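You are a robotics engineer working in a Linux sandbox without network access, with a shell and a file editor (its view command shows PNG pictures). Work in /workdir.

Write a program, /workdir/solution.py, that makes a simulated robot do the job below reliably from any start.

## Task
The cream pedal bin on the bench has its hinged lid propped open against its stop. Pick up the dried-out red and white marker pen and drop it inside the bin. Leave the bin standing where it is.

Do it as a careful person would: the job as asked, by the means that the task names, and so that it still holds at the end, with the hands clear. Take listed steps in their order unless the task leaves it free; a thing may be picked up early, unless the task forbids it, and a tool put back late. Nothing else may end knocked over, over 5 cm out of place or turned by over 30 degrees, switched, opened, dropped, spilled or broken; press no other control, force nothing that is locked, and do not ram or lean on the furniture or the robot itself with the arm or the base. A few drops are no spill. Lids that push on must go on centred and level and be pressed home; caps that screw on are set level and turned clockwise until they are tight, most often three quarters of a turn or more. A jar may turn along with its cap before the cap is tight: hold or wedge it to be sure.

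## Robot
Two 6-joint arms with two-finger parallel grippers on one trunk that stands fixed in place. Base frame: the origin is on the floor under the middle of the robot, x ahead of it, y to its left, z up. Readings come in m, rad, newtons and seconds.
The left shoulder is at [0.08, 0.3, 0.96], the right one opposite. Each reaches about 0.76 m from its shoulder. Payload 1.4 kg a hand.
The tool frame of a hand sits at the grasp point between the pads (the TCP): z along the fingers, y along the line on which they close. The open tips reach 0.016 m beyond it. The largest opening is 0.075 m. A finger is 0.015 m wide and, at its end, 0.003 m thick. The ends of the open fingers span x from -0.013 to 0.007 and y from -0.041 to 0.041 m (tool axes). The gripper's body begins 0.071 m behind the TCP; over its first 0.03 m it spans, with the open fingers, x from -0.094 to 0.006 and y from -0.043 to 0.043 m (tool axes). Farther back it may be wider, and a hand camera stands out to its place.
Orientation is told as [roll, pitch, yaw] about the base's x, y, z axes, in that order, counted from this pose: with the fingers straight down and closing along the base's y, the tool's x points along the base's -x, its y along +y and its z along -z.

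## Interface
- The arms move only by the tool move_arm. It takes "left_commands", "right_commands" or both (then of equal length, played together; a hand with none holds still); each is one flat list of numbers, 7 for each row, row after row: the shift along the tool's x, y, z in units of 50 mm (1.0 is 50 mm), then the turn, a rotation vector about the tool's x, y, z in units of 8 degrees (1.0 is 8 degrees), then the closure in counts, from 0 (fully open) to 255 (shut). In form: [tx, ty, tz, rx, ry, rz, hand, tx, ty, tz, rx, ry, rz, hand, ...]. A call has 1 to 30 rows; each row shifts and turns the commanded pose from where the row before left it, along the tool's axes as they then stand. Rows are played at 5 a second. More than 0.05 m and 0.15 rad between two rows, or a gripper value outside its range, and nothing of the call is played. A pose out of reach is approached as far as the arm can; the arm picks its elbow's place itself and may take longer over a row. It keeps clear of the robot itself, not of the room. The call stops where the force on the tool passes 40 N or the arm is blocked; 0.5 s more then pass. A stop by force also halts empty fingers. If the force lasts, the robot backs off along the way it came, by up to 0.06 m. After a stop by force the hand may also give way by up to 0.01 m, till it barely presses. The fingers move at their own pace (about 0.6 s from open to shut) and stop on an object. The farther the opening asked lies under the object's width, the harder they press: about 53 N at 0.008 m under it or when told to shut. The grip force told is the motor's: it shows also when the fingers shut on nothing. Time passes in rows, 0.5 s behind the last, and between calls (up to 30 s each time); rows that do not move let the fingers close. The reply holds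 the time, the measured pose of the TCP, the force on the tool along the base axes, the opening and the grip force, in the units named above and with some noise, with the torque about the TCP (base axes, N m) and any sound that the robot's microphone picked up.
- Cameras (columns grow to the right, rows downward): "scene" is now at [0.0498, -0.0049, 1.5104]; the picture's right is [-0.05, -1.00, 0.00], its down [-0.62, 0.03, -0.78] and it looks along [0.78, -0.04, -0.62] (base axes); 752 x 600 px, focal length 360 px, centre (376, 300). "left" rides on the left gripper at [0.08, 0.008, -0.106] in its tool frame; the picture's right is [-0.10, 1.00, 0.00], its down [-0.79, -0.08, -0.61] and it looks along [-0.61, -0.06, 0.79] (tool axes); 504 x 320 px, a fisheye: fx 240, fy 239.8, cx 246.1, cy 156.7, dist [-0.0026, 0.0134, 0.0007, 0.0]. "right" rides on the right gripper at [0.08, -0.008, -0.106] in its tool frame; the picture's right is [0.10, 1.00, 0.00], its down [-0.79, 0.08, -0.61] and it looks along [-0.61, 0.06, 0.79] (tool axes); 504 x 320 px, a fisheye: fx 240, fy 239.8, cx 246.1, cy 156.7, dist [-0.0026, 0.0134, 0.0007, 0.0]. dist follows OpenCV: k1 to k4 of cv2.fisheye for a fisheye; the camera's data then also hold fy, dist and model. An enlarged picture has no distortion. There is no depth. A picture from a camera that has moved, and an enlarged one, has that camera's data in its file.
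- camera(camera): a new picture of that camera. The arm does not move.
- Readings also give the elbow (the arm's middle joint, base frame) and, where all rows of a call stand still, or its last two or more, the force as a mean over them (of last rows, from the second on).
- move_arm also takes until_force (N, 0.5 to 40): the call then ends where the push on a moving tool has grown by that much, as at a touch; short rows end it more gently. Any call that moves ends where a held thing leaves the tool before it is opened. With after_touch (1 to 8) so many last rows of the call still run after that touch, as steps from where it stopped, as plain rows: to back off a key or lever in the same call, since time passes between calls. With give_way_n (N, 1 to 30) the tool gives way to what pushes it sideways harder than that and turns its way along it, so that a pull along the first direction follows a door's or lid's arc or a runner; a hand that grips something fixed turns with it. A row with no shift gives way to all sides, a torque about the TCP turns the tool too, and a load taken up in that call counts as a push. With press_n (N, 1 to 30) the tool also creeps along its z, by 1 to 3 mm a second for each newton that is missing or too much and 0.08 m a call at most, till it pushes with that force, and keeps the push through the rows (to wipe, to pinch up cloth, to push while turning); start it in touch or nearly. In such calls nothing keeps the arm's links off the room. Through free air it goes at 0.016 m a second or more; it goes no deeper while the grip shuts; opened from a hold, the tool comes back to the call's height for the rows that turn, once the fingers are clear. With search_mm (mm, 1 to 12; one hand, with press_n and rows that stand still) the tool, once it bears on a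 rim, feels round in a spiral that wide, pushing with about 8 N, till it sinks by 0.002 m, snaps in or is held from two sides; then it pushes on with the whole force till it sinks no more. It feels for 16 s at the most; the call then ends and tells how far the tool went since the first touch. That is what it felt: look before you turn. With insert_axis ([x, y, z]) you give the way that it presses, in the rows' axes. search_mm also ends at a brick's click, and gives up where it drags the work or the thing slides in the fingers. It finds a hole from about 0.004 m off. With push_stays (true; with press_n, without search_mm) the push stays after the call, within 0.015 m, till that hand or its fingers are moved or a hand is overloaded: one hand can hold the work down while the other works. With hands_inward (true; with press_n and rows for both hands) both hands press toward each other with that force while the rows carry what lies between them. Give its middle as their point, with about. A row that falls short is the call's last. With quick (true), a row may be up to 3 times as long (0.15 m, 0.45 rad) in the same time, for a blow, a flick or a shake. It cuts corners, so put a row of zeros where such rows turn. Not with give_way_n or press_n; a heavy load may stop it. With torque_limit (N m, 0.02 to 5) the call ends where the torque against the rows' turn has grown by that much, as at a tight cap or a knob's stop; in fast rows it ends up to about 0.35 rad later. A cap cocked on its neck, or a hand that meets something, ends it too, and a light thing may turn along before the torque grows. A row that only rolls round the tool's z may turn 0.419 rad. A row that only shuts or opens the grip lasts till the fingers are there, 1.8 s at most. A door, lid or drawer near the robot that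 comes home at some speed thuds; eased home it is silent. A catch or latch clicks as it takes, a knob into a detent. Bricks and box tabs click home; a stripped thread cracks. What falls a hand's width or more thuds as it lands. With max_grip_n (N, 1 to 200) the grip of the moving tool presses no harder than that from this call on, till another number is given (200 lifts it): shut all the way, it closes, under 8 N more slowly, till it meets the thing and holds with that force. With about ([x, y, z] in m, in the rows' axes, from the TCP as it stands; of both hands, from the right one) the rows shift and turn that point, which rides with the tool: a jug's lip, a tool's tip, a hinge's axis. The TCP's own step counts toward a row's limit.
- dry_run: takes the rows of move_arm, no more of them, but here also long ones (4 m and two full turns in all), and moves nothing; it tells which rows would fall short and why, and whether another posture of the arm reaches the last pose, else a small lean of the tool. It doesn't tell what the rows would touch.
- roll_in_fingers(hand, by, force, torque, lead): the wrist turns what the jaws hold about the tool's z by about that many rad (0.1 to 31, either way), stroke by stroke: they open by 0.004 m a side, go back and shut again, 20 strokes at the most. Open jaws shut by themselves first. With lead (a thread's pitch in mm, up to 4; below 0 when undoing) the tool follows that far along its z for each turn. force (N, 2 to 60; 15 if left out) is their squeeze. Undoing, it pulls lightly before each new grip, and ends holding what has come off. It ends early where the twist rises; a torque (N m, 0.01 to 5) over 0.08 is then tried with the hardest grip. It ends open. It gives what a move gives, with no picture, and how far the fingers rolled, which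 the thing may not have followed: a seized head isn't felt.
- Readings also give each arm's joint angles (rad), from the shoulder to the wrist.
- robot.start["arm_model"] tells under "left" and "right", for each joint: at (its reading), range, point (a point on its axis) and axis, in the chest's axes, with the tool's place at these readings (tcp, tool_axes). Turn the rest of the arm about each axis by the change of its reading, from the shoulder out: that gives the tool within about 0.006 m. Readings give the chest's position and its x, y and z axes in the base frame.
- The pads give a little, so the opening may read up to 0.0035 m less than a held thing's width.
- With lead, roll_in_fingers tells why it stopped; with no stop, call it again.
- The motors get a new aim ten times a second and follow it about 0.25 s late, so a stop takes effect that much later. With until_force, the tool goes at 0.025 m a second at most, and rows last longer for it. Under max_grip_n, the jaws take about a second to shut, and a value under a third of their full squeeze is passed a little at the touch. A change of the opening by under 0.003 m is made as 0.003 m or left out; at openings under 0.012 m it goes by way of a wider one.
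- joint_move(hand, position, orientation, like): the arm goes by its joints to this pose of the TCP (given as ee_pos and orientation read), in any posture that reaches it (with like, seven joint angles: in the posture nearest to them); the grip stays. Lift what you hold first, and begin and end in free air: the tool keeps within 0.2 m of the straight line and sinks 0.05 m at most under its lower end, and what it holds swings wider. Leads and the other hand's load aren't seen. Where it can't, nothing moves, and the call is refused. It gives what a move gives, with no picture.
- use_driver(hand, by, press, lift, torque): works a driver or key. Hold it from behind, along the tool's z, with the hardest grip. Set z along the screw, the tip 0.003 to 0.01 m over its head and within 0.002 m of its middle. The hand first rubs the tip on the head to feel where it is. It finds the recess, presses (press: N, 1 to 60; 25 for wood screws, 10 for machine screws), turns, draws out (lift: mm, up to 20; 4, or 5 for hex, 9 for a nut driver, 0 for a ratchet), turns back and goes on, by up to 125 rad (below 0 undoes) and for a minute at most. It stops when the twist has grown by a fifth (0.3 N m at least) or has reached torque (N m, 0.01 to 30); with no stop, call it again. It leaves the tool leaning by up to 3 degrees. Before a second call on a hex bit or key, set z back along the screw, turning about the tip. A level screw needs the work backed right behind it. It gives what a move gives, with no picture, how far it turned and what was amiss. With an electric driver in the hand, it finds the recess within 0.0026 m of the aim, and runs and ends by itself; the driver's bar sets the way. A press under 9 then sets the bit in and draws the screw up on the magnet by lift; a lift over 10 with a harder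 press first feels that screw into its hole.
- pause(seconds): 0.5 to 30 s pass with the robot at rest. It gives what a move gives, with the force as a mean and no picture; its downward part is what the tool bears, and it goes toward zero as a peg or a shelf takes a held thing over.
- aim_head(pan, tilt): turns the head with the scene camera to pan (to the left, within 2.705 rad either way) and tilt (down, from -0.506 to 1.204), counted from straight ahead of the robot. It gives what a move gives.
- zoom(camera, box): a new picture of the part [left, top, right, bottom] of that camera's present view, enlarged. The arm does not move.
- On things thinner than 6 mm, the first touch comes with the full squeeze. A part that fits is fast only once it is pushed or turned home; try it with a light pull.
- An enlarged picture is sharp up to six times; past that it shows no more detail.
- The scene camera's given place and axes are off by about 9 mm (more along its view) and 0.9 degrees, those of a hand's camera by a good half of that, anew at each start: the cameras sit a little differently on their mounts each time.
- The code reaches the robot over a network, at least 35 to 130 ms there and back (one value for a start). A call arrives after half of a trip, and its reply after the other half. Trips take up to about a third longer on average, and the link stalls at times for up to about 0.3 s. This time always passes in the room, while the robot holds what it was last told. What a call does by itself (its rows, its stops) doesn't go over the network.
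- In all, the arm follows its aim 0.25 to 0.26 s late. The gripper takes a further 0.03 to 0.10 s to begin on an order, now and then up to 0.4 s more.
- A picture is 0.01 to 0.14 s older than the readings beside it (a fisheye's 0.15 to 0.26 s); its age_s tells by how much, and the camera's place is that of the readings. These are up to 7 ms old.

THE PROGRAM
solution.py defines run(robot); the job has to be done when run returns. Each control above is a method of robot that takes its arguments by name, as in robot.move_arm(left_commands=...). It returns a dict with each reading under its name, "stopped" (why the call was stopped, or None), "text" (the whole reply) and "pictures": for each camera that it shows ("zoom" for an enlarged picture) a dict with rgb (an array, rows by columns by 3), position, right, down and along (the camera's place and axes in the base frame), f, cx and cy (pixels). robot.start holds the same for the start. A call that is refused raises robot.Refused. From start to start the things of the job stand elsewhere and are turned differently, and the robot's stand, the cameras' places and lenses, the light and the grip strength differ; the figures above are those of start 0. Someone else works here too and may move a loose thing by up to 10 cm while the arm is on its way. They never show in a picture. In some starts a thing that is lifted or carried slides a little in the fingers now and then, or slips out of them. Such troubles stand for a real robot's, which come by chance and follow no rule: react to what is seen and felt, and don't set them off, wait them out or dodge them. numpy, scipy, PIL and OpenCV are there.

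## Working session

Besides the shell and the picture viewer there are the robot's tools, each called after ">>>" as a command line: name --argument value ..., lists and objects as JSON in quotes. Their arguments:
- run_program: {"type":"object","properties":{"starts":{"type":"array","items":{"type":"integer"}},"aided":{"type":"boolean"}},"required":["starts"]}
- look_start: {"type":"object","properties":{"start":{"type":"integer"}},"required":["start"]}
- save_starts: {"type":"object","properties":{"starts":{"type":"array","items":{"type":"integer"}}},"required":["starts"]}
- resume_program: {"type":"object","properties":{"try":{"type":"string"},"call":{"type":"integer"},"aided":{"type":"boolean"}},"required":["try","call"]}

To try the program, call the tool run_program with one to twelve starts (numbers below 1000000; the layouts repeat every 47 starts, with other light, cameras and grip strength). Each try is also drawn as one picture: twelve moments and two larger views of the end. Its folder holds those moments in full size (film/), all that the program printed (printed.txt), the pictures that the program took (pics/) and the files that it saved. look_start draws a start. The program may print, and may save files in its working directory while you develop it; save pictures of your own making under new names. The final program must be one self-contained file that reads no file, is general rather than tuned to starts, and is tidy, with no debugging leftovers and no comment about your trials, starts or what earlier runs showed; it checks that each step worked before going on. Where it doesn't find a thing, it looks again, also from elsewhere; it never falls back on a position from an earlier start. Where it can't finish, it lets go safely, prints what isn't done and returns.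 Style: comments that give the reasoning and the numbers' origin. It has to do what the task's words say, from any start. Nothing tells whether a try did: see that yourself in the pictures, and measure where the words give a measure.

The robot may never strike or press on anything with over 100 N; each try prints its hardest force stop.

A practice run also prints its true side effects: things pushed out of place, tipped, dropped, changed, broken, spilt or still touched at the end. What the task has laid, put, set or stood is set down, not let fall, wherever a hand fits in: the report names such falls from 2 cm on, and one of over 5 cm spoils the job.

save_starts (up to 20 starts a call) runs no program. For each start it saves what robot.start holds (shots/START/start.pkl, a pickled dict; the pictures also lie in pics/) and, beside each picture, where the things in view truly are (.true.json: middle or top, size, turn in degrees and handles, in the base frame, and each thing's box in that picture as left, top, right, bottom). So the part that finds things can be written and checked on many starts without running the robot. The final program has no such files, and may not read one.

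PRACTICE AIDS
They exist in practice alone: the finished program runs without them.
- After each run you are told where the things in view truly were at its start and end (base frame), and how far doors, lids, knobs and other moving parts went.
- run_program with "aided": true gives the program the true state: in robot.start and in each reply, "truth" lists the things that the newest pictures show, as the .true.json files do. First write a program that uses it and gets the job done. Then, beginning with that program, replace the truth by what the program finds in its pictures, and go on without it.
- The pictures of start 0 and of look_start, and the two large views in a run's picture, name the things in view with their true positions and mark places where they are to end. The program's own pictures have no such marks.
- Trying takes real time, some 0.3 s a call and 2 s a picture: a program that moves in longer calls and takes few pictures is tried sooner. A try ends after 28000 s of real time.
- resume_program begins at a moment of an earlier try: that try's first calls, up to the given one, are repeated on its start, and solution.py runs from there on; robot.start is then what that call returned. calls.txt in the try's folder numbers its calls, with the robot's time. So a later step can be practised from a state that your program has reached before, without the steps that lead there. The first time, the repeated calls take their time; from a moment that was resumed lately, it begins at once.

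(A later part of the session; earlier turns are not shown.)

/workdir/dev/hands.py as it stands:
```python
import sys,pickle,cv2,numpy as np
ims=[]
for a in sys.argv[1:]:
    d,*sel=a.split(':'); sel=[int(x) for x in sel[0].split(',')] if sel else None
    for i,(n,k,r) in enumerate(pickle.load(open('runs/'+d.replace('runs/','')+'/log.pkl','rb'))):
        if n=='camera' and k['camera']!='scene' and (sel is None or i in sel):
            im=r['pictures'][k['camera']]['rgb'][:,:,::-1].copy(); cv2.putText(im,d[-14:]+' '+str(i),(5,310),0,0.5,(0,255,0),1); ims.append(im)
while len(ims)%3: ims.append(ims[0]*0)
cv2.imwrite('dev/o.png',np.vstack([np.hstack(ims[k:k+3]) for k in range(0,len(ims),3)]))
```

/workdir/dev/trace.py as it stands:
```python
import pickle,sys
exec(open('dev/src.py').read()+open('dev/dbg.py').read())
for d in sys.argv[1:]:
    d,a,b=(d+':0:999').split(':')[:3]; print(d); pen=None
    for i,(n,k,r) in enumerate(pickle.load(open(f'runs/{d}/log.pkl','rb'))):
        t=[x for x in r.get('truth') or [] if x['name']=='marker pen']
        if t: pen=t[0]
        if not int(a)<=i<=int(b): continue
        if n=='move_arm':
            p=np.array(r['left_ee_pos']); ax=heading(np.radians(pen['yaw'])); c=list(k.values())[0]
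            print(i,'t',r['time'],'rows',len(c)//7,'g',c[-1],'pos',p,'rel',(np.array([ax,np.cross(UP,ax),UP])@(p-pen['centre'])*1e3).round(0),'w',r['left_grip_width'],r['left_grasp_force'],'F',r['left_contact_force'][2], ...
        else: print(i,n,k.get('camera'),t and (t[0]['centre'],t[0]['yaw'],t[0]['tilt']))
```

>>> run_program --starts '[47,50,52,53,55,56,57,58,59,64,65,66]' --aided true

```text
start 47: the program ran to its end; ended at 60 s after 35 calls; force stops 0; side effects: none; picture: runs/026_start47/film.png
truly, at the start (base frame, m): marker pen middle [0.634, 0.236, 0.869], turned 144.0 degrees; pedal bin middle [0.671, -0.075, 1.032], turned -90.0 degrees; rubber stamp middle [0.631, 0.345, 0.899], turned -90.0 degrees; pedal middle [0.521, -0.075, 0.899], turned to -0.0 degrees (shut 0.0, open 6.0); cash drawer middle [0.667, 0.17, 0.749], slid to 0.0 (shut 0.0, open 0.27); left bench cupboard door middle [0.549, -0.291, 0.486], turned to 0.0 degrees (shut 0.0, open 108.0); chicken cracker box middle [0.824, 0.205, 0.927], turned 95.0 degrees
truly, at the end (base frame, m): pedal bin middle [0.671, -0.075, 1.032], turned -90.0 degrees; pedal middle [0.521, -0.075, 0.899], turned to -0.0 degrees (shut 0.0, open 6.0); rubber stamp middle [0.631, 0.345, 0.899], turned -90.0 degrees; left bench cupboard door middle [0.549, -0.291, 0.486], turned to 0.0 degrees (shut 0.0, open 108.0)
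truly, parts that move: pedal turns from 0 (shut) to 6 (open) degrees: -0 at the start, -0 to -0 on the way, -0 at the end; cash drawer slides from 0 (shut) to 270 (open) mm: 0 at the start, 0 to 0 on the way, 0 at the end; left bench cupboard door turns from 0 (shut) to 108 (open) degrees: 0 at the start, 0 to 0 on the way, 0 at the end; flap turns from 0 (shut) to 170 (open) degrees: -0 at the start, -0 to -0 on the way, -0 at the end; flap turns from 0 (shut) to 170 (open) degrees: -0 at the start, -0 to -0 on the way, -0 at the end; flap turns from 0 (shut) to 170 (open) degrees: -0 at the start, -0 to -0 on the way, -0 at the end; flap turns from 0 (shut) to 170 (open) degrees: -0 at the start, -0 to -0 on the way, -0 at the end; flap turns from 0 (shut) to 170 (open) degrees: -0 at the start, -0 to -0 on the way, -0 at the end
survey [-12.   5.] pen [0.6284 0.2408] [-6.  5.]
grasp left along -0.015 p/l/s [20. 12.  0.] gap 0.03
  by end
  sight 7 [0.5891 0.1739] moved [39. 63.]
Starting afresh: the pen is no longer where it was seen.
survey [-13.   5.] pen [0.588  0.1763] [-5.  6.]
grasp left along -0.03 p/l/s [20.  6.  0.] gap 0.076
  bench 1 -2.6 pressed [ 1. -1. 12.] F 4.5
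  held [-28.   0.  22.] -> -33.0 w 0.0189 true-read [-7.  1.  2.]
  held [-28.   0.  22.] -> -33.0 w 0.0189 true-read [-7. -4. -3.]
  rim 0.045 27 [17.  5. -5.]
drop D 0.724 margin 0.056 gap 0.028 above 0.074 roll/pitch [0.  2.5]
  DROP true r,z 0.038 1.275 true-est [ 3. -6. -9.]
   50.6 ['heard: thud']
The pen is in the bin.

start 50: the program ran to its end; ended at 46 s after 28 calls; force stops 0; side effects: none; picture: runs/026_start50/film.png
truly, at the start (base frame, m): marker pen middle [0.579, 0.152, 0.869], turned 78.0 degrees; pedal bin middle [0.671, -0.075, 1.032], turned -90.0 degrees; rubber stamp middle [0.631, 0.345, 0.899], turned -90.0 degrees; pedal middle [0.521, -0.075, 0.899], turned to -0.0 degrees (shut 0.0, open 6.0); cash drawer middle [0.667, 0.17, 0.749], slid to 0.0 (shut 0.0, open 0.27); left bench cupboard door middle [0.549, -0.291, 0.486], turned to 0.0 degrees (shut 0.0, open 108.0); chicken cracker box middle [0.824, 0.205, 0.927], turned 95.0 degrees; butter cracker box middle [0.828, 0.407, 0.966], turned 84.0 degrees; flap middle [0.824, 0.205, 0.994], turned to -0.0 degrees (shut 0.0, open 170.0)
truly, at the end (base frame, m): marker pen middle [0.645, -0.038, 0.894], turned 136.0 degrees; pedal bin middle [0.671, -0.075, 1.032], turned -90.0 degrees; pedal bin lid middle [0.819, -0.075, 1.334], turned to 94.0 degrees (shut 0.0, open 94.0); pedal middle [0.521, -0.075, 0.899], turned to -0.0 degrees (shut 0.0, open 6.0); flap middle [0.824, 0.205, 0.994], turned to -0.0 degrees (shut 0.0, open 170.0); left bench cupboard door middle [0.549, -0.291, 0.486], turned to 0.0 degrees (shut 0.0, open 108.0)
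truly, parts that move: pedal turns from 0 (shut) to 6 (open) degrees: -0 at the start, -0 to -0 on the way, -0 at the end; cash drawer slides from 0 (shut) to 270 (open) mm: 0 at the start, 0 to 0 on the way, 0 at the end; left bench cupboard door turns from 0 (shut) to 108 (open) degrees: 0 at the start, 0 to 0 on the way, 0 at the end; flap turns from 0 (shut) to 170 (open) degrees: -0 at the start, -0 to -0 on the way, -0 at the end; flap turns from 0 (shut) to 170 (open) degrees: -0 at the start, -0 to -0 on the way, -0 at the end; flap turns from 0 (shut) to 170 (open) degrees: -0 at the start, -0 to -0 on the way, -0 at the end; flap turns from 0 (shut) to 170 (open) degrees: -0 at the start, -0 to -0 on the way, -0 at the end; clear key slides from 0 (shut) to 3 (open) mm: -0 at the start, -0 to -0 on the way, -0 at the end
survey [18. -6.] pen [0.6023 0.1475] [23. -4.]
grasp left along -0.03 p/l/s [-15.  -9.  10.] gap 0.047
  bench 1 -4.6 pressed [ 0.  6. 10.] F 5.3
  held [-29.  -0.   3.] -> -23.0 w 0.0155 true-read [-2.  3.  2.]
  held [-29.  -0.   3.] -> -22.0 w 0.0155 true-read [  4.   6. -16.]
  rim 0.045 20 [  9. -12.  18.]
drop D 0.736 margin 0.046 gap 0.027 above 0.063 roll/pitch [0.  7.5]
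  DROP true r,z 0.049 1.271 true-est [20.  5. -2.]
   42.7 ['heard: thud']
The pen is in the bin.

start 52: the program ran to its end; ended at 48 s after 32 calls; force stops 0; side effects: none; picture: runs/026_start52/film.png
truly, at the start (base frame, m): marker pen middle [0.631, 0.147, 0.869], turned -45.0 degrees; pedal bin middle [0.671, -0.125, 1.032], turned -90.0 degrees; pedal middle [0.521, -0.125, 0.899], turned to -0.0 degrees (shut 0.0, open 6.0); rubber stamp middle [0.631, 0.295, 0.899], turned -90.0 degrees; cash drawer middle [0.667, 0.12, 0.749], slid to 0.0 (shut 0.0, open 0.27); left bench cupboard door middle [0.549, -0.341, 0.486], turned to 0.0 degrees (shut 0.0, open 108.0); butter cracker box middle [0.828, 0.357, 0.966], turned 84.0 degrees
truly, at the end (base frame, m): pedal bin middle [0.671, -0.125, 1.032], turned -90.0 degrees; pedal middle [0.521, -0.125, 0.899], turned to -0.0 degrees (shut 0.0, open 6.0); rubber stamp middle [0.631, 0.295, 0.899], turned -90.0 degrees; left bench cupboard door middle [0.549, -0.341, 0.486], turned to 0.0 degrees (shut 0.0, open 108.0)
truly, parts that move: pedal turns from 0 (shut) to 6 (open) degrees: -0 at the start, -0 to -0 on the way, -0 at the end; cash drawer slides from 0 (shut) to 270 (open) mm: 0 at the start, 0 to 0 on the way, 0 at the end; left bench cupboard door turns from 0 (shut) to 108 (open) degrees: 0 at the start, 0 to 0 on the way, 0 at the end; flap turns from 0 (shut) to 170 (open) degrees: -0 at the start, -0 to -0 on the way, -0 at the end; flap turns from 0 (shut) to 170 (open) degrees: -0 at the start, -0 to -0 on the way, -0 at the end; flap turns from 0 (shut) to 170 (open) degrees: -0 at the start, -0 to -0 on the way, -0 at the end; flap turns from 0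 (shut) to 170 (open) degrees: -0 at the start, -0 to -0 on the way, -0 at the end; void key slides from 0 (shut) to 3 (open) mm: -0 at the start, -0 to -0 on the way, -0 at the end
survey [ 0. -3.] pen [0.6363 0.1465] [ 5. -1.]
grasp left along -0.03 p/l/s [25.  6.  0.] gap 0.031
  bench 0 2.6 pressed [ 2.  2. 13.] F 4.3
  held [-27.  -0.  25.] -> -29.0 w 0.0154 true-read [-6.  2. -2.]
  held [-27.  -0.  25.] -> -31.0 w 0.0154 true-read [  2.  -1. -19.]
  rim 0.025 21 [296.   5. 161.]
drop D 0.745 margin 0.046 gap 0.029 above 0.079 roll/pitch [0.  7.5]
  DROP true r,z 0.046 1.267 true-est [  2.  -4. -21.]
   37.7 ['heard: thud']
The pen is in the bin.

start 53: the program ran to its end; ended at 108 s after 61 calls; force stops 0; side effects: none; picture: runs/026_start53/film.png
truly, at the start (base frame, m): marker pen middle [0.598, 0.23, 0.869], turned -143.0 degrees; pedal bin middle [0.621, -0.075, 1.032], turned -90.0 degrees; rubber stamp middle [0.581, 0.345, 0.899], turned -90.0 degrees; pedal middle [0.471, -0.075, 0.899], turned to -0.0 degrees (shut 0.0, open 6.0); cash drawer middle [0.617, 0.17, 0.749], slid to 0.0 (shut 0.0, open 0.27); chicken cracker box middle [0.774, 0.205, 0.927], turned 95.0 degrees; butter cracker box middle [0.778, 0.407, 0.966], turned 84.0 degrees; flap middle [0.774, 0.205, 0.994], turned to -0.0 degrees (shut 0.0, open 170.0); left bench cupboard door middle [0.499, -0.291, 0.486], turned to 0.0 degrees (shut 0.0, open 108.0); stock card middle [0.825, -0.31, 0.86], turned -93.0 degrees; flap middle [0.778, 0.407, 1.072], turned to -0.0 degrees (shut 0.0, open 170.0); bench scale tare button middle [0.764, -0.555, 0.879], slid to -0.0 (shut 0.0, open 0.002)
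truly, at the end (base frame, m): marker pen middle [0.65, -0.099, 0.893], turned 144.0 degrees; pedal bin middle [0.621, -0.075, 1.032], turned -90.0 degrees; pedal middle [0.471, -0.075, 0.899], turned to -0.0 degrees (shut 0.0, open 6.0); rubber stamp middle [0.581, 0.345, 0.899], turned -90.0 degrees; left bench cupboard door middle [0.499, -0.291, 0.486], turned to 0.0 degrees (shut 0.0, open 108.0); stock card middle [0.825, -0.31, 0.86], turned -93.0 degrees; bench scale tare button middle [0.764, -0.555, 0.879], slid to -0.0 (shut 0.0, open 0.002)
truly, parts that move: pedal turns from 0 (shut) to 6 (open) degrees: -0 at the start, -0 to -0 on the way, -0 at the end; cash drawer slides from 0 (shut) to 270 (open) mm: 0 at the start, 0 to 0 on the way, 0 at the end; flap turns from 0 (shut) to 170 (open) degrees: -0 at the start, -0 to -0 on the way, -0 at the end; left bench cupboard door turns from 0 (shut) to 108 (open) degrees: 0 at the start, 0 to 0 on the way, 0 at the end; flap turns from 0 (shut) to 170 (open) degrees: -0 at the start, -0 to -0 on the way, -0 at the end; bench scale tare button slides from 0 (shut) to 2 (open) mm: -0 at the start, -0 to -0 on the way, -0 at the end; flap turns from 0 (shut) to 170 (open) degrees: -0 at the start, -0 to -0 on the way, -0 at the end; clear key slides from 0 (shut) to 3 (open) mm: -0 at the start, -0 to -0 on the way, -0 at the end
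survey [14. 19.] pen [0.6167 0.251 ] [19. 21.]
grasp left along -0.03 p/l/s [20. -3.  0.] gap 0.042
  by end
  sight 7 [0.5717 0.1596] moved [52. 86.]
Starting afresh: the pen is no longer where it was seen.
survey [14. 18.] pen [0.5725 0.1611] [18. 19.]
grasp left along -0.03 p/l/s [10. -9.  0.] gap 0.046
  bench 1 0.3 pressed [ 1.  1. 15.] F 6.8
  t 34.6 pos [0.5375 0.1206 0.9306] err [  4.4   1.  -21.5] [ 0.2 -0.5  0.1] F [ 0.9 -0.1  0.4] w 0.0 stopped in row 5 (left hand): the held thing left the tool; the commanded pose is now the measured one ['stopped in row 5 (left hand): the held thing left the tool; the commanded pose is now the measured one']
Starting afresh: the arm was stopped (stopped in row 5 (left hand): the held thing left the tool; the commanded pose is now the measured one).
  before realign [ 3.5    -0.9288 -2.6653]
  realign [ 2.8    -0.9288 -2.4653] None
survey [14. 19.] pen [0.5806 0.1554] [19. 20.]
grasp left along -0.03 p/l/s [ 15. -15.   0.] gap 0.05
  bench 0 1.3 pressed [ 1. -0. 11.] F 4.2
  held [-29.   0.  20.] -> -49.0 w 0.0161 true-read [-24. -21. -26.]
  t 60.5 pos [0.6378 0.1442 1.1515] err [   4.1  -28.6 -159.6] [-25.   33.2  12.4] F [-0.3  0.6  0. ] w 0.0 stopped in row 11 (left hand): the held thing left the tool; the commanded pose is now the measured one ['heard: thud', 'stopped in row 11 (left hand): the held thing left the tool; the commanded pose is now the measured one']
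Starting afresh: the arm was stopped (stopped in row 11 (left hand): the held thing left the tool; the commanded pose is now the measured one).
  before realign [ 0.3    -1.6288 -4.2653]
  realign [ 0.4    -1.7288 -4.2653] None
survey [14. 18.] pen [0.5675 0.2182] [17. 20.]
grasp left along -0.03 p/l/s [10.  3.  0.] gap 0.051
  bench 0 -0.6 pressed [-1.  2.  9.] F 6.0
  held [-30.  -0.  14.] -> -32.0 w 0.0192 true-read [-1.  0. -0.]
  held [-30.  -0.  14.] -> -33.0 w 0.0192 true-read [  2.   1. -11.]
  rim 0.045 53 [14. -8. 11.]
drop D 0.694 margin 0.056 gap 0.03 above 0.069 roll/pitch [ 0.  -2.5]
  DROP true r,z 0.026 1.28 true-est [20. -1. -2.]
   99.5 ['heard: thud']
The pen is in the bin.

start 55: the program ran to its end; ended at 52 s after 32 calls; force stops 0; side effects: none; picture: runs/026_start55/film.png
truly, at the start (base frame, m): marker pen middle [0.593, 0.162, 0.869], turned -74.0 degrees; pedal bin middle [0.62, -0.103, 1.032], turned -80.0 degrees; pedal middle [0.472, -0.13, 0.899], turned to -0.0 degrees (shut 0.0, open 6.0); rubber stamp middle [0.631, 0.345, 0.899], turned -90.0 degrees; cash drawer middle [0.667, 0.17, 0.749], slid to 0.0 (shut 0.0, open 0.27); left bench cupboard door middle [0.549, -0.291, 0.486], turned to 0.0 degrees (shut 0.0, open 108.0); chicken cracker box middle [0.824, 0.205, 0.927], turned 95.0 degrees
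truly, at the end (base frame, m): marker pen middle [0.648, -0.139, 0.893], turned -41.0 degrees; pedal bin middle [0.62, -0.103, 1.032], turned -80.0 degrees; pedal middle [0.472, -0.13, 0.899], turned to -0.0 degrees (shut 0.0, open 6.0); rubber stamp middle [0.631, 0.345, 0.899], turned -90.0 degrees; left bench cupboard door middle [0.549, -0.291, 0.486], turned to 0.0 degrees (shut 0.0, open 108.0)
truly, parts that move: pedal turns from 0 (shut) to 6 (open) degrees: -0 at the start, -0 to -0 on the way, -0 at the end; cash drawer slides from 0 (shut) to 270 (open) mm: 0 at the start, 0 to 0 on the way, 0 at the end; left bench cupboard door turns from 0 (shut) to 108 (open) degrees: 0 at the start, 0 to 0 on the way, 0 at the end; flap turns from 0 (shut) to 170 (open) degrees: -0 at the start, -0 to -0 on the way, -0 at the end; flap turns from 0 (shut) to 170 (open) degrees: -0 at the start, -0 to -0 on the way, -0 at the end; flap turns from 0 (shut) to 170 (open) degrees: -0 at the start, -0 to -0 on the way, -0 at the end; flap turns from 0 (shut) to 170 (open) degrees: -0 at the start, -0 to -0 on the way, -0 at the end; void key slides from 0 (shut) to 3 (open) mm: -0 at the start, -0 to -0 on the way, -0 at the end
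survey [12. -0.] pen [0.6104 0.1634] [17.  1.]
grasp left along -0.03 p/l/s [20.  6.  0.] gap 0.05
  bench 2 -4.6 pressed [ 2.  2. 15.] F 6.1
  held [-28.   0.  22.] -> -31.0 w 0.0155 true-read [-8. -2.  2.]
  held [-28.   0.  22.] -> -33.0 w 0.0155 true-read [-17.  -1.  12.]
  rim 0.025 23 [ 19.   2. -20.]
drop D 0.699 margin 0.057 gap 0.033 above 0.066 roll/pitch [ 0. -5.]
  DROP true r,z 0.035 1.268 true-est [ -4.  -7. -10.]
   41.3 ['heard: thud']
The pen is in the bin.

start 56: the program ran to its end; ended at 45 s after 28 calls; force stops 0; side effects: none; picture: runs/026_start56/film.png
truly, at the start (base frame, m): marker pen middle [0.525, 0.12, 0.869], turned -107.0 degrees; pedal bin middle [0.621, -0.125, 1.032], turned -90.0 degrees; rubber stamp middle [0.581, 0.295, 0.899], turned -90.0 degrees; pedal middle [0.471, -0.125, 0.899], turned to -0.0 degrees (shut 0.0, open 6.0); cash drawer middle [0.617, 0.12, 0.749], slid to 0.0 (shut 0.0, open 0.27); butter cracker box middle [0.778, 0.357, 0.966], turned 84.0 degrees; chicken cracker box middle [0.774, 0.155, 0.927], turned 95.0 degrees; left bench cupboard door middle [0.499, -0.341, 0.486], turned to 0.0 degrees (shut 0.0, open 108.0); flap middle [0.774, 0.155, 0.994], turned to -0.0 degrees (shut 0.0, open 170.0); flap middle [0.778, 0.357, 1.072], turned to -0.0 degrees (shut 0.0, open 170.0); stock card middle [0.825, -0.36, 0.86], turned -93.0 degrees
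truly, at the end (base frame, m): marker pen middle [0.583, -0.099, 0.951], turned -36.0 degrees; pedal bin middle [0.621, -0.125, 1.032], turned -90.0 degrees; pedal middle [0.471, -0.125, 0.899], turned to -0.0 degrees (shut 0.0, open 6.0); rubber stamp middle [0.581, 0.295, 0.899], turned -90.0 degrees; left bench cupboard door middle [0.499, -0.341, 0.486], turned to 0.0 degrees (shut 0.0, open 108.0); stock card middle [0.825, -0.36, 0.86], turned -93.0 degrees
truly, parts that move: pedal turns from 0 (shut) to 6 (open) degrees: -0 at the start, -0 to -0 on the way, -0 at the end; cash drawer slides from 0 (shut) to 270 (open) mm: 0 at the start, 0 to 0 on the way, 0 at the end; left bench cupboard door turns from 0 (shut) to 108 (open) degrees: 0 at the start, 0 to 0 on the way, 0 at the end; flap turns from 0 (shut) to 170 (open) degrees: -0 at the start, -0 to -0 on the way, -0 at the end; flap turns from 0 (shut) to 170 (open) degrees: -0 at the start, -0 to -0 on the way, -0 at the end; flap turns from 0 (shut) to 170 (open) degrees: -0 at the start, -0 to -0 on the way, -0 at the end; void key slides from 0 (shut) to 3 (open) mm: -0 at the start, -0 to -0 on the way, -0 at the end; clear key slides from 0 (shut) to 3 (open) mm: -0 at the start, -0 to -0 on the way, -0 at the end
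survey [-8. -7.] pen [0.5244 0.1144] [-1. -6.]
grasp left along -0.03 p/l/s [-5. -6.  0.] gap 0.058
  bench 0 0.1 pressed [ 1.  1. 10.] F 5.6
  held [-30.  -0.   6.] -> -30.0 w 0.0185 true-read [-3. -2. -1.]
  held [-30.  -0.   6.] -> -29.0 w 0.0185 true-read [  6.   1. -11.]
  rim 0.045 19 [12.  1.  8.]
drop D 0.712 margin 0.054 gap 0.031 above 0.069 roll/pitch [0.  2.5]
  DROP true r,z 0.049 1.274 true-est [12.  2. -5.]
   35.7 ['heard: thud']
The pen is in the bin.

start 57: the program ran to its end; ended at 56 s after 34 calls; force stops 0; side effects: none; picture: runs/026_start57/film.png
truly, at the start (base frame, m): marker pen middle [0.459, 0.223, 0.869], turned -27.0 degrees; pedal bin middle [0.571, -0.075, 1.032], turned -90.0 degrees; pedal middle [0.421, -0.075, 0.899], turned to -0.0 degrees (shut 0.0, open 6.0); rubber stamp middle [0.531, 0.345, 0.899], turned -90.0 degrees; cash drawer middle [0.567, 0.17, 0.749], slid to 0.0 (shut 0.0, open 0.27); stock card middle [0.775, -0.31, 0.86], turned -93.0 degrees; left bench cupboard door middle [0.449, -0.291, 0.486], turned to 0.0 degrees (shut 0.0, open 108.0); bench scale tare button middle [0.714, -0.555, 0.879], slid to -0.0 (shut 0.0, open 0.002); chicken cracker box middle [0.724, 0.205, 0.927], turned 95.0 degrees; butter cracker box middle [0.728, 0.407, 0.966], turned 84.0 degrees; flap middle [0.724, 0.205, 0.994], turned to -0.0 degrees (shut 0.0, open 170.0)
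truly, at the end (base frame, m): marker pen middle [0.584, -0.12, 0.893], turned -53.0 degrees; pedal bin middle [0.571, -0.075, 1.032], turned -90.0 degrees; pedal middle [0.421, -0.075, 0.899], turned to -0.0 degrees (shut 0.0, open 6.0); rubber stamp middle [0.531, 0.345, 0.899], turned -90.0 degrees; stock card middle [0.775, -0.31, 0.86], turned -93.0 degrees; left bench cupboard door middle [0.449, -0.291, 0.486], turned to 0.0 degrees (shut 0.0, open 108.0); bench scale tare button middle [0.714, -0.555, 0.879], slid to -0.0 (shut 0.0, open 0.002)
truly, parts that move: pedal turns from 0 (shut) to 6 (open) degrees: -0 at the start, -0 to -0 on the way, -0 at the end; cash drawer slides from 0 (shut) to 270 (open) mm: 0 at the start, 0 to 0 on the way, 0 at the end; left bench cupboard door turns from 0 (shut) to 108 (open) degrees: 0 at the start, 0 to 0 on the way, 0 at the end; bench scale tare button slides from 0 (shut) to 2 (open) mm: -0 at the start, -0 to -0 on the way, -0 at the end; flap turns from 0 (shut) to 170 (open) degrees: -0 at the start, -0 to -0 on the way, -0 at the end; flap turns from 0 (shut) to 170 (open) degrees: -0 at the start, -0 to -0 on the way, -0 at the end; flap turns from 0 (shut) to 170 (open) degrees: -0 at the start, -0 to -0 on the way, -0 at the end; flap turns from 0 (shut) to 170 (open) degrees: -0 at the start, -0 to -0 on the way, -0 at the end
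survey [-16.   7.] pen [0.4446 0.2316] [-14.   9.]
  by end
  sight 5 [0.4243 0.2958] moved [-56. -28.]
Starting afresh: the pen is no longer where it was seen.
survey [-16.   7.] pen [0.4861 0.2687] [-15.   9.]
grasp left along -0.03 p/l/s [  5.   9. -10.] gap 0.019
grasp left along -0.03 p/l/s [  5.   9. -10.] gap 0.02
  bench 1 -2.7 pressed [ 1. -1. 12.] F 5.2
  held [-30.   0.  12.] -> -28.0 w 0.0156 true-read [ 5. -6.  2.]
  held [-30.   0.  12.] -> -28.0 w 0.0156 true-read [-2. -4.  5.]
  rim 0.025 26 [ 8. -7. -9.]
drop D 0.638 margin 0.065 gap 0.033 above 0.061 roll/pitch [  0. -10.]
  DROP true r,z 0.03 1.263 true-est [  6. -10. -10.]
   46.6 ['heard: thud']
The pen is in the bin.

start 58: the program ran to its end; ended at 44 s after 26 calls; force stops 0; side effects: none; picture: runs/026_start58/film.png
truly, at the start (base frame, m): marker pen middle [0.616, 0.165, 0.869], turned -127.0 degrees; pedal bin middle [0.633, -0.135, 1.032], turned -105.0 degrees; pedal middle [0.488, -0.096, 0.899], turned to -0.0 degrees (shut 0.0, open 6.0); rubber stamp middle [0.631, 0.295, 0.899], turned -90.0 degrees; cash drawer middle [0.667, 0.12, 0.749], slid to 0.0 (shut 0.0, open 0.27); left bench cupboard door middle [0.549, -0.341, 0.486], turned to 0.0 degrees (shut 0.0, open 108.0); butter cracker box middle [0.828, 0.357, 0.966], turned 84.0 degrees; ink pad lid middle [0.833, -0.225, 0.876], turned to -0.0 degrees (shut 0.0, open 180.0); chicken cracker box middle [0.824, 0.155, 0.927], turned 95.0 degrees
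truly, at the end (base frame, m): marker pen middle [0.567, -0.09, 0.947], turned 149.0 degrees; pedal bin middle [0.633, -0.135, 1.032], turned -105.0 degrees; pedal middle [0.488, -0.096, 0.899], turned to -0.0 degrees (shut 0.0, open 6.0); rubber stamp middle [0.631, 0.295, 0.899], turned -90.0 degrees; left bench cupboard door middle [0.549, -0.341, 0.486], turned to 0.0 degrees (shut 0.0, open 108.0)
truly, parts that move: pedal turns from 0 (shut) to 6 (open) degrees: -0 at the start, -0 to -0 on the way, -0 at the end; cash drawer slides from 0 (shut) to 270 (open) mm: 0 at the start, 0 to 0 on the way, 0 at the end; left bench cupboard door turns from 0 (shut) to 108 (open) degrees: 0 at the start, 0 to 0 on the way, 0 at the end; ink pad lid turns from 0 (shut) to 180 (open) degrees: -0 at the start, -0 to -0 on the way, -0 at the end; flap turns from 0 (shut) to 170 (open) degrees: -0 at the start, -0 to -0 on the way, -0 at the end; flap turns from 0 (shut) to 170 (open) degrees: -0 at the start, -0 to -0 on the way, -0 at the end; flap turns from 0 (shut) to 170 (open) degrees: -0 at the start, -0 to -0 on the way, -0 at the end; void key slides from 0 (shut) to 3 (open) mm: -0 at the start, -0 to -0 on the way, -0 at the end
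survey [  1. -18.] pen [0.6298 0.1481] [ 14. -17.]
grasp left along -0.03 p/l/s [-25.  12.   0.] gap 0.038
  bench 0 7.5 pressed [-0. -2. 17.] F 5.8
  held [-27.  -0.   1.] -> -27.0 w 0.0158 true-read [-5.  6. -9.]
  held [-27.  -0.   1.] -> -28.0 w 0.0158 true-read [ 10.  -5. -26.]
  rim 0.065 17 [-1. -1. 26.]
drop D 0.721 margin 0.041 gap 0.03 above 0.069 roll/pitch [0. 5.]
  DROP true r,z 0.067 1.279 true-est [10. -6. -4.]
   34.7 ['heard: thud']
The pen is in the bin.

start 59: the program ran to its end; ended at 48 s after 30 calls; force stops 0; side effects: none; picture: runs/026_start59/film.png
truly, at the start (base frame, m): marker pen middle [0.531, 0.163, 0.869], turned -83.0 degrees; pedal bin middle [0.621, -0.125, 1.032], turned -90.0 degrees; rubber stamp middle [0.581, 0.295, 0.899], turned -90.0 degrees; pedal middle [0.471, -0.125, 0.899], turned to -0.0 degrees (shut 0.0, open 6.0); cash drawer middle [0.617, 0.12, 0.749], slid to 0.0 (shut 0.0, open 0.27); butter cracker box middle [0.778, 0.357, 0.966], turned 84.0 degrees; chicken cracker box middle [0.774, 0.155, 0.927], turned 95.0 degrees; left bench cupboard door middle [0.499, -0.341, 0.486], turned to 0.0 degrees (shut 0.0, open 108.0); flap middle [0.774, 0.155, 0.994], turned to -0.0 degrees (shut 0.0, open 170.0); flap middle [0.778, 0.357, 1.072], turned to -0.0 degrees (shut 0.0, open 170.0); stock card middle [0.825, -0.36, 0.86], turned -93.0 degrees
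truly, at the end (base frame, m): marker pen middle [0.642, -0.147, 0.892], turned -58.0 degrees; pedal bin middle [0.621, -0.125, 1.032], turned -90.0 degrees; pedal middle [0.471, -0.125, 0.899], turned to -0.0 degrees (shut 0.0, open 6.0); rubber stamp middle [0.581, 0.295, 0.899], turned -90.0 degrees; left bench cupboard door middle [0.499, -0.341, 0.486], turned to 0.0 degrees (shut 0.0, open 108.0); stock card middle [0.825, -0.36, 0.86], turned -93.0 degrees
truly, parts that move: pedal turns from 0 (shut) to 6 (open) degrees: -0 at the start, -0 to -0 on the way, -0 at the end; cash drawer slides from 0 (shut) to 270 (open) mm: 0 at the start, 0 to 0 on the way, 0 at the end; left bench cupboard door turns from 0 (shut) to 108 (open) degrees: 0 at the start, 0 to 0 on the way, 0 at the end; flap turns from 0 (shut) to 170 (open) degrees: -0 at the start, -0 to -0 on the way, -0 at the end; flap turns from 0 (shut) to 170 (open) degrees: -0 at the start, -0 to -0 on the way, -0 at the end; flap turns from 0 (shut) to 170 (open) degrees: -0 at the start, -0 to -0 on the way, -0 at the end; void key slides from 0 (shut) to 3 (open) mm: -0 at the start, -0 to -0 on the way, -0 at the end; ink pad lid turns from 0 (shut) to 180 (open) degrees: -0 at the start, -0 to -0 on the way, -0 at the end
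survey [ 10. -24.] pen [0.5532 0.1417] [ 22. -21.]
grasp left along -0.03 p/l/s [5. 3. 0.] gap 0.046
  bench 1 -1.9 pressed [ 1. -1. 13.] F 5.4
  held [-30.  -0.  11.] -> -31.0 w 0.0154 true-read [-2. -5.  1.]
  held [-30.  -0.  11.] -> -31.0 w 0.0154 true-read [-12.  -5.  10.]
  rim 0.025 22 [ 24.  -5. -18.]
drop D 0.709 margin 0.058 gap 0.03 above 0.066 roll/pitch [ 0.  -2.5]
  DROP true r,z 0.056 1.268 true-est [ -1. -14. -10.]
   38.8 ['heard: thud']
The pen is in the bin.

start 64: the program ran to its end; ended at 49 s after 30 calls; force stops 0; side effects: none; picture: runs/026_start64/film.png
truly, at the start (base frame, m): marker pen middle [0.541, 0.198, 0.869], turned -72.0 degrees; pedal bin middle [0.621, -0.025, 1.032], turned -90.0 degrees; rubber stamp middle [0.581, 0.395, 0.899], turned -90.0 degrees; cash drawer middle [0.617, 0.22, 0.749], slid to 0.0 (shut 0.0, open 0.27); pedal middle [0.471, -0.025, 0.899], turned to -0.0 degrees (shut 0.0, open 6.0); chicken cracker box middle [0.774, 0.255, 0.927], turned 95.0 degrees; flap middle [0.774, 0.255, 0.994], turned to -0.0 degrees (shut 0.0, open 170.0); left bench cupboard door middle [0.499, -0.241, 0.486], turned to 0.0 degrees (shut 0.0, open 108.0); butter cracker box middle [0.778, 0.457, 0.966], turned 84.0 degrees; bench scale tare button middle [0.764, -0.505, 0.879], slid to -0.0 (shut 0.0, open 0.002); stock card middle [0.825, -0.26, 0.86], turned -93.0 degrees
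truly, at the end (base frame, m): marker pen middle [0.655, -0.057, 0.893], turned -34.0 degrees; pedal bin middle [0.621, -0.025, 1.032], turned -90.0 degrees; pedal middle [0.471, -0.025, 0.899], turned to -0.0 degrees (shut 0.0, open 6.0); rubber stamp middle [0.581, 0.395, 0.899], turned -90.0 degrees; left bench cupboard door middle [0.499, -0.241, 0.486], turned to 0.0 degrees (shut 0.0, open 108.0); bench scale tare button middle [0.764, -0.505, 0.879], slid to -0.0 (shut 0.0, open 0.002); stock card middle [0.825, -0.26, 0.86], turned -93.0 degrees
truly, parts that move: cash drawer slides from 0 (shut) to 270 (open) mm: 0 at the start, 0 to 0 on the way, 0 at the end; pedal turns from 0 (shut) to 6 (open) degrees: -0 at the start, -0 to -0 on the way, -0 at the end; flap turns from 0 (shut) to 170 (open) degrees: -0 at the start, -0 to -0 on the way, -0 at the end; left bench cupboard door turns from 0 (shut) to 108 (open) degrees: 0 at the start, 0 to 0 on the way, 0 at the end; bench scale tare button slides from 0 (shut) to 2 (open) mm: -0 at the start, -0 to -0 on the way, -0 at the end; flap turns from 0 (shut) to 170 (open) degrees: -0 at the start, -0 to -0 on the way, -0 at the end; flap turns from 0 (shut) to 170 (open) degrees: -0 at the start, -0 to -0 on the way, -0 at the end; flap turns from 0 (shut) to 170 (open) degrees: -0 at the start, -0 to -0 on the way, -0 at the end
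survey [-4. -6.] pen [0.5429 0.1943] [ 2. -4.]
grasp left along -0.03 p/l/s [10.  3.  0.] gap 0.058
  bench 1 -1.2 pressed [ 3.  2. 14.] F 6.9
  held [-30.   0.  14.] -> -27.0 w 0.0155 true-read [-1. -2.  2.]
  held [-30.   0.  14.] -> -27.0 w 0.0155 true-read [-4. -3.  2.]
  rim 0.025 22 [21.  2. -1.]
drop D 0.667 margin 0.063 gap 0.031 above 0.061 roll/pitch [ 0.  -7.5]
  DROP true r,z 0.019 1.268 true-est [14. -4. -6.]
   39.8 ['heard: thud']
The pen is in the bin.

start 65: the program ran to its end; ended at 67 s after 41 calls; force stops 0; side effects: none; picture: runs/026_start65/film.png
truly, at the start (base frame, m): marker pen middle [0.575, 0.15, 0.869], turned -176.0 degrees; pedal bin middle [0.671, -0.125, 1.032], turned -90.0 degrees; pedal middle [0.521, -0.125, 0.899], turned to -0.0 degrees (shut 0.0, open 6.0); rubber stamp middle [0.631, 0.295, 0.899], turned -90.0 degrees; cash drawer middle [0.667, 0.12, 0.749], slid to 0.0 (shut 0.0, open 0.27); left bench cupboard door middle [0.549, -0.341, 0.486], turned to 0.0 degrees (shut 0.0, open 108.0); butter cracker box middle [0.828, 0.357, 0.966], turned 84.0 degrees
truly, at the end (base frame, m): marker pen middle [0.698, -0.126, 0.894], turned 154.0 degrees; pedal bin middle [0.671, -0.125, 1.032], turned -90.0 degrees; pedal middle [0.521, -0.125, 0.899], turned to -0.0 degrees (shut 0.0, open 6.0); left bench cupboard door middle [0.549, -0.341, 0.486], turned to 0.0 degrees (shut 0.0, open 108.0); rubber stamp middle [0.631, 0.295, 0.899], turned -90.0 degrees
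truly, parts that move: pedal turns from 0 (shut) to 6 (open) degrees: -0 at the start, -0 to -0 on the way, -0 at the end; cash drawer slides from 0 (shut) to 270 (open) mm: 0 at the start, 0 to 0 on the way, 0 at the end; left bench cupboard door turns from 0 (shut) to 108 (open) degrees: 0 at the start, 0 to 0 on the way, 0 at the end; flap turns from 0 (shut) to 170 (open) degrees: -0 at the start, -0 to -0 on the way, -0 at the end; flap turns from 0 (shut) to 170 (open) degrees: -0 at the start, -0 to -0 on the way, -0 at the end; flap turns from 0 (shut) to 170 (open) degrees: -0 at the start, -0 to -0 on the way, -0 at the end; void key slides from 0 (shut) to 3 (open) mm: -0 at the start, -0 to -0 on the way, -0 at the end; flap turns from 0 (shut) to 170 (open) degrees: -0 at the start, -0 to -0 on the way, -0 at the end
survey [-7. -7.] pen [0.5749 0.1424] [-0. -8.]
grasp left along -0.03 p/l/s [15.  3.  0.] gap 0.078
  by end
  sight 7 [0.6107 0.0798] moved [-47.  79.]
Starting afresh: the pen is no longer where it was seen.
survey [-7. -7.] pen [0.6203 0.071 ] [ 0. -6.]
grasp left along -0.03 p/l/s [30. -6.  0.] gap 0.034
  by end
  bench 2 -6.3 pressed [ 1. -2. 14.] F 6.6
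  held [-26.  -0.  28.] -> -25.0 w 0.0165 true-read [-2. -5.  5.]
  held [-26.  -0.  28.] -> -25.0 w 0.0165 true-read [-15.  -3.  13.]
  rim 0.005 32 [ 44.  -2. -16.]
drop D 0.765 margin 0.04 gap 0.024 above 0.09 roll/pitch [ 0.  12.5]
  DROP true r,z 0.048 1.298 true-est [ 8.  8. -5.]
   56.4 ['heard: thud']
The pen is in the bin.

start 66: the program ran to its end; ended at 62 s after 37 calls; force stops 0; side effects: none; picture: runs/026_start66/film.png
truly, at the start (base frame, m): marker pen middle [0.49, 0.186, 0.869], turned -119.0 degrees; pedal bin middle [0.621, -0.125, 1.032], turned -90.0 degrees; rubber stamp middle [0.581, 0.295, 0.899], turned -90.0 degrees; pedal middle [0.471, -0.125, 0.899], turned to -0.0 degrees (shut 0.0, open 6.0); cash drawer middle [0.617, 0.12, 0.749], slid to 0.0 (shut 0.0, open 0.27); butter cracker box middle [0.778, 0.357, 0.966], turned 84.0 degrees; chicken cracker box middle [0.774, 0.155, 0.927], turned 95.0 degrees; left bench cupboard door middle [0.499, -0.341, 0.486], turned to 0.0 degrees (shut 0.0, open 108.0); flap middle [0.774, 0.155, 0.994], turned to -0.0 degrees (shut 0.0, open 170.0); flap middle [0.778, 0.357, 1.072], turned to -0.0 degrees (shut 0.0, open 170.0); stock card middle [0.825, -0.36, 0.86], turned -93.0 degrees
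truly, at the end (base frame, m): marker pen middle [0.602, -0.156, 0.893], turned 87.0 degrees; pedal bin middle [0.621, -0.125, 1.032], turned -90.0 degrees; pedal middle [0.471, -0.125, 0.899], turned to -0.0 degrees (shut 0.0, open 6.0); rubber stamp middle [0.581, 0.295, 0.899], turned -90.0 degrees; left bench cupboard door middle [0.499, -0.341, 0.486], turned to 0.0 degrees (shut 0.0, open 108.0); stock card middle [0.825, -0.36, 0.86], turned -93.0 degrees
truly, parts that move: pedal turns from 0 (shut) to 6 (open) degrees: -0 at the start, -0 to -0 on the way, -0 at the end; cash drawer slides from 0 (shut) to 270 (open) mm: 0 at the start, 0 to 0 on the way, 0 at the end; left bench cupboard door turns from 0 (shut) to 108 (open) degrees: 0 at the start, 0 to 0 on the way, 0 at the end; flap turns from 0 (shut) to 170 (open) degrees: -0 at the start, -0 to -0 on the way, -0 at the end; flap turns from 0 (shut) to 170 (open) degrees: -0 at the start, -0 to -0 on the way, -0 at the end; flap turns from 0 (shut) to 170 (open) degrees: -0 at the start, -0 to -0 on the way, -0 at the end; void key slides from 0 (shut) to 3 (open) mm: -0 at the start, -0 to -0 on the way, -0 at the end; clear key slides from 0 (shut) to 3 (open) mm: -0 at the start, -0 to -0 on the way, -0 at the end
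survey [-1.  7.] pen [0.494  0.1917] [4. 6.]
grasp left along -0.03 p/l/s [5. 0. 0.] gap 0.042
  by end
  sight 7 [0.5364 0.1362] moved [-51.  49.]
Starting afresh: the pen is no longer where it was seen.
survey [-1.  7.] pen [0.5423 0.1383] [2. 6.]
grasp left along -0.03 p/l/s [-5. -9.  0.] gap 0.052
  bench 0 0.7 pressed [ 1.  3. 11.] F 5.5
  held [-30.   0.   7.] -> -29.0 w 0.0172 true-read [0. 1. 0.]
  held [-30.   0.   7.] -> -26.0 w 0.0168 true-read [ 1.  0. -2.]
  rim 0.025 28 [15.  3.  0.]
drop D 0.713 margin 0.056 gap 0.034 above 0.069 roll/pitch [0. 0.]
  DROP true r,z 0.049 1.274 true-est [10.  1. -6.]
   51.7 ['heard: thud']
The pen is in the bin.
```

```bash
cd /workdir; ls runs/026_start53; python dev/trace.py 026_start53:20:38; python dev/hands.py 026_start53:32,33,34,35 026_start52:17,19,21,23 026_start65:26,28,30,32; grep -h "DROP" runs/*/printed.txt | awk '{print $5}' | sort -n | tr '\n' ' '
```

```text
calls.txt
film
film.png
log.pkl
pics
printed.txt
solution.py
026_start53
20 t 36.7 rows 6 g 78.0 pos [0.5374 0.1205 0.9306] rel [28. -4. 61.] w 0.0521 0.1 F -0.3  
21 t 41.6 rows 21 g 78.0 pos [0.3074 0.5502 1.0012] rel [ -55. -484.  131.] w 0.0521 0.1 F 1.7  
22 joint_move None ([0.562, 0.135, 0.87], -142.0, 72)
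23 camera scene ([0.562, 0.135, 0.87], -142.0, 72)
24 t 47.5 rows 20 g 78.0 pos [0.5234 0.1425 0.9523] rel [ 26. -30.  82.] w 0.0521 0.0 F -1.4  
25 camera left ([0.562, 0.135, 0.87], -142.0, 72)
26 t 49.8 rows 7 g 78.0 pos [0.5297 0.1164 0.9212] rel [37. -5. 51.] w 0.0521 0.1 F 2.5  
27 camera left ([0.562, 0.135, 0.87], -142.0, 72)
28 t 51.8 rows 7 g 78.0 pos [0.5399 0.1128 0.8876] rel [31.  4. 18.] w 0.0521 0.1 F 1.9  
29 t 53.0 rows 3 g 78.0 pos [0.5402 0.1121 0.8862] rel [31.  5. 16.] w 0.0521 0.1 F 4.2  
30 t 55.3 rows 8 g 255.0 pos [0.5401 0.1134 0.8817] rel [31.  1. 12.] w 0.0164 59.2 F 2.5  
31 t 57.5 rows 8 g 255.0 pos [0.5373 0.1162 0.9492] rel [23. -1. 37.] w 0.0161 59.1 F -2.5  
32 camera left ([0.559, 0.125, 0.912], -156.0, 83)
33 t 60.5 rows 20 g 255.0 pos [0.6378 0.1442 1.1515] rel [-98. -33. 282.] w 0.0 44.4 F 0.0 thud stopped in row 11 (left hand):
34 t 62.7 rows 6 g 78.0 pos [0.6373 0.1442 1.1486] rel [-97. -32. 280.] w 0.0524 0.0 F -0.8  
35 t 68.2 rows 24 g 78.0 pos [0.3042 0.5495 0.9996] rel [427. -38. 131.] w 0.0524 0.0 F 1.3  
36 joint_move None ([0.55, 0.198, 0.869], 130.0, 162)
37 camera scene ([0.55, 0.198, 0.869], 130.0, 162)
38 t 73.5 rows 17 g 78.0 pos [0.5334 0.248  0.9561] rel [ 49. -19.  87.] w 0.0524 0.1 F -2.2  
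0.02 0.048 0.056 0.067 0.085 1.239 1.246 1.249 1.249 1.256 1.258 1.26 1.261 1.261 1.261 1.261 1.262 1.263 1.263 1.263 1.264 1.264 1.266 1.267 1.267 1.267 1.267 1.268 1.268 1.268 1.269 1.269 1.269 1.27 1.271 1.271 1.271 1.272 1.273 1.274 1.274 1.275 1.275 1.275 1.276 1.277 1.278 1.278 1.279 1.279 1.28 1.281 1.283 1.283 1.283 1.285 1.286 1.287 1.287 1.288 1.29 1.291 1.295 1.298 1.299 1.302 
```

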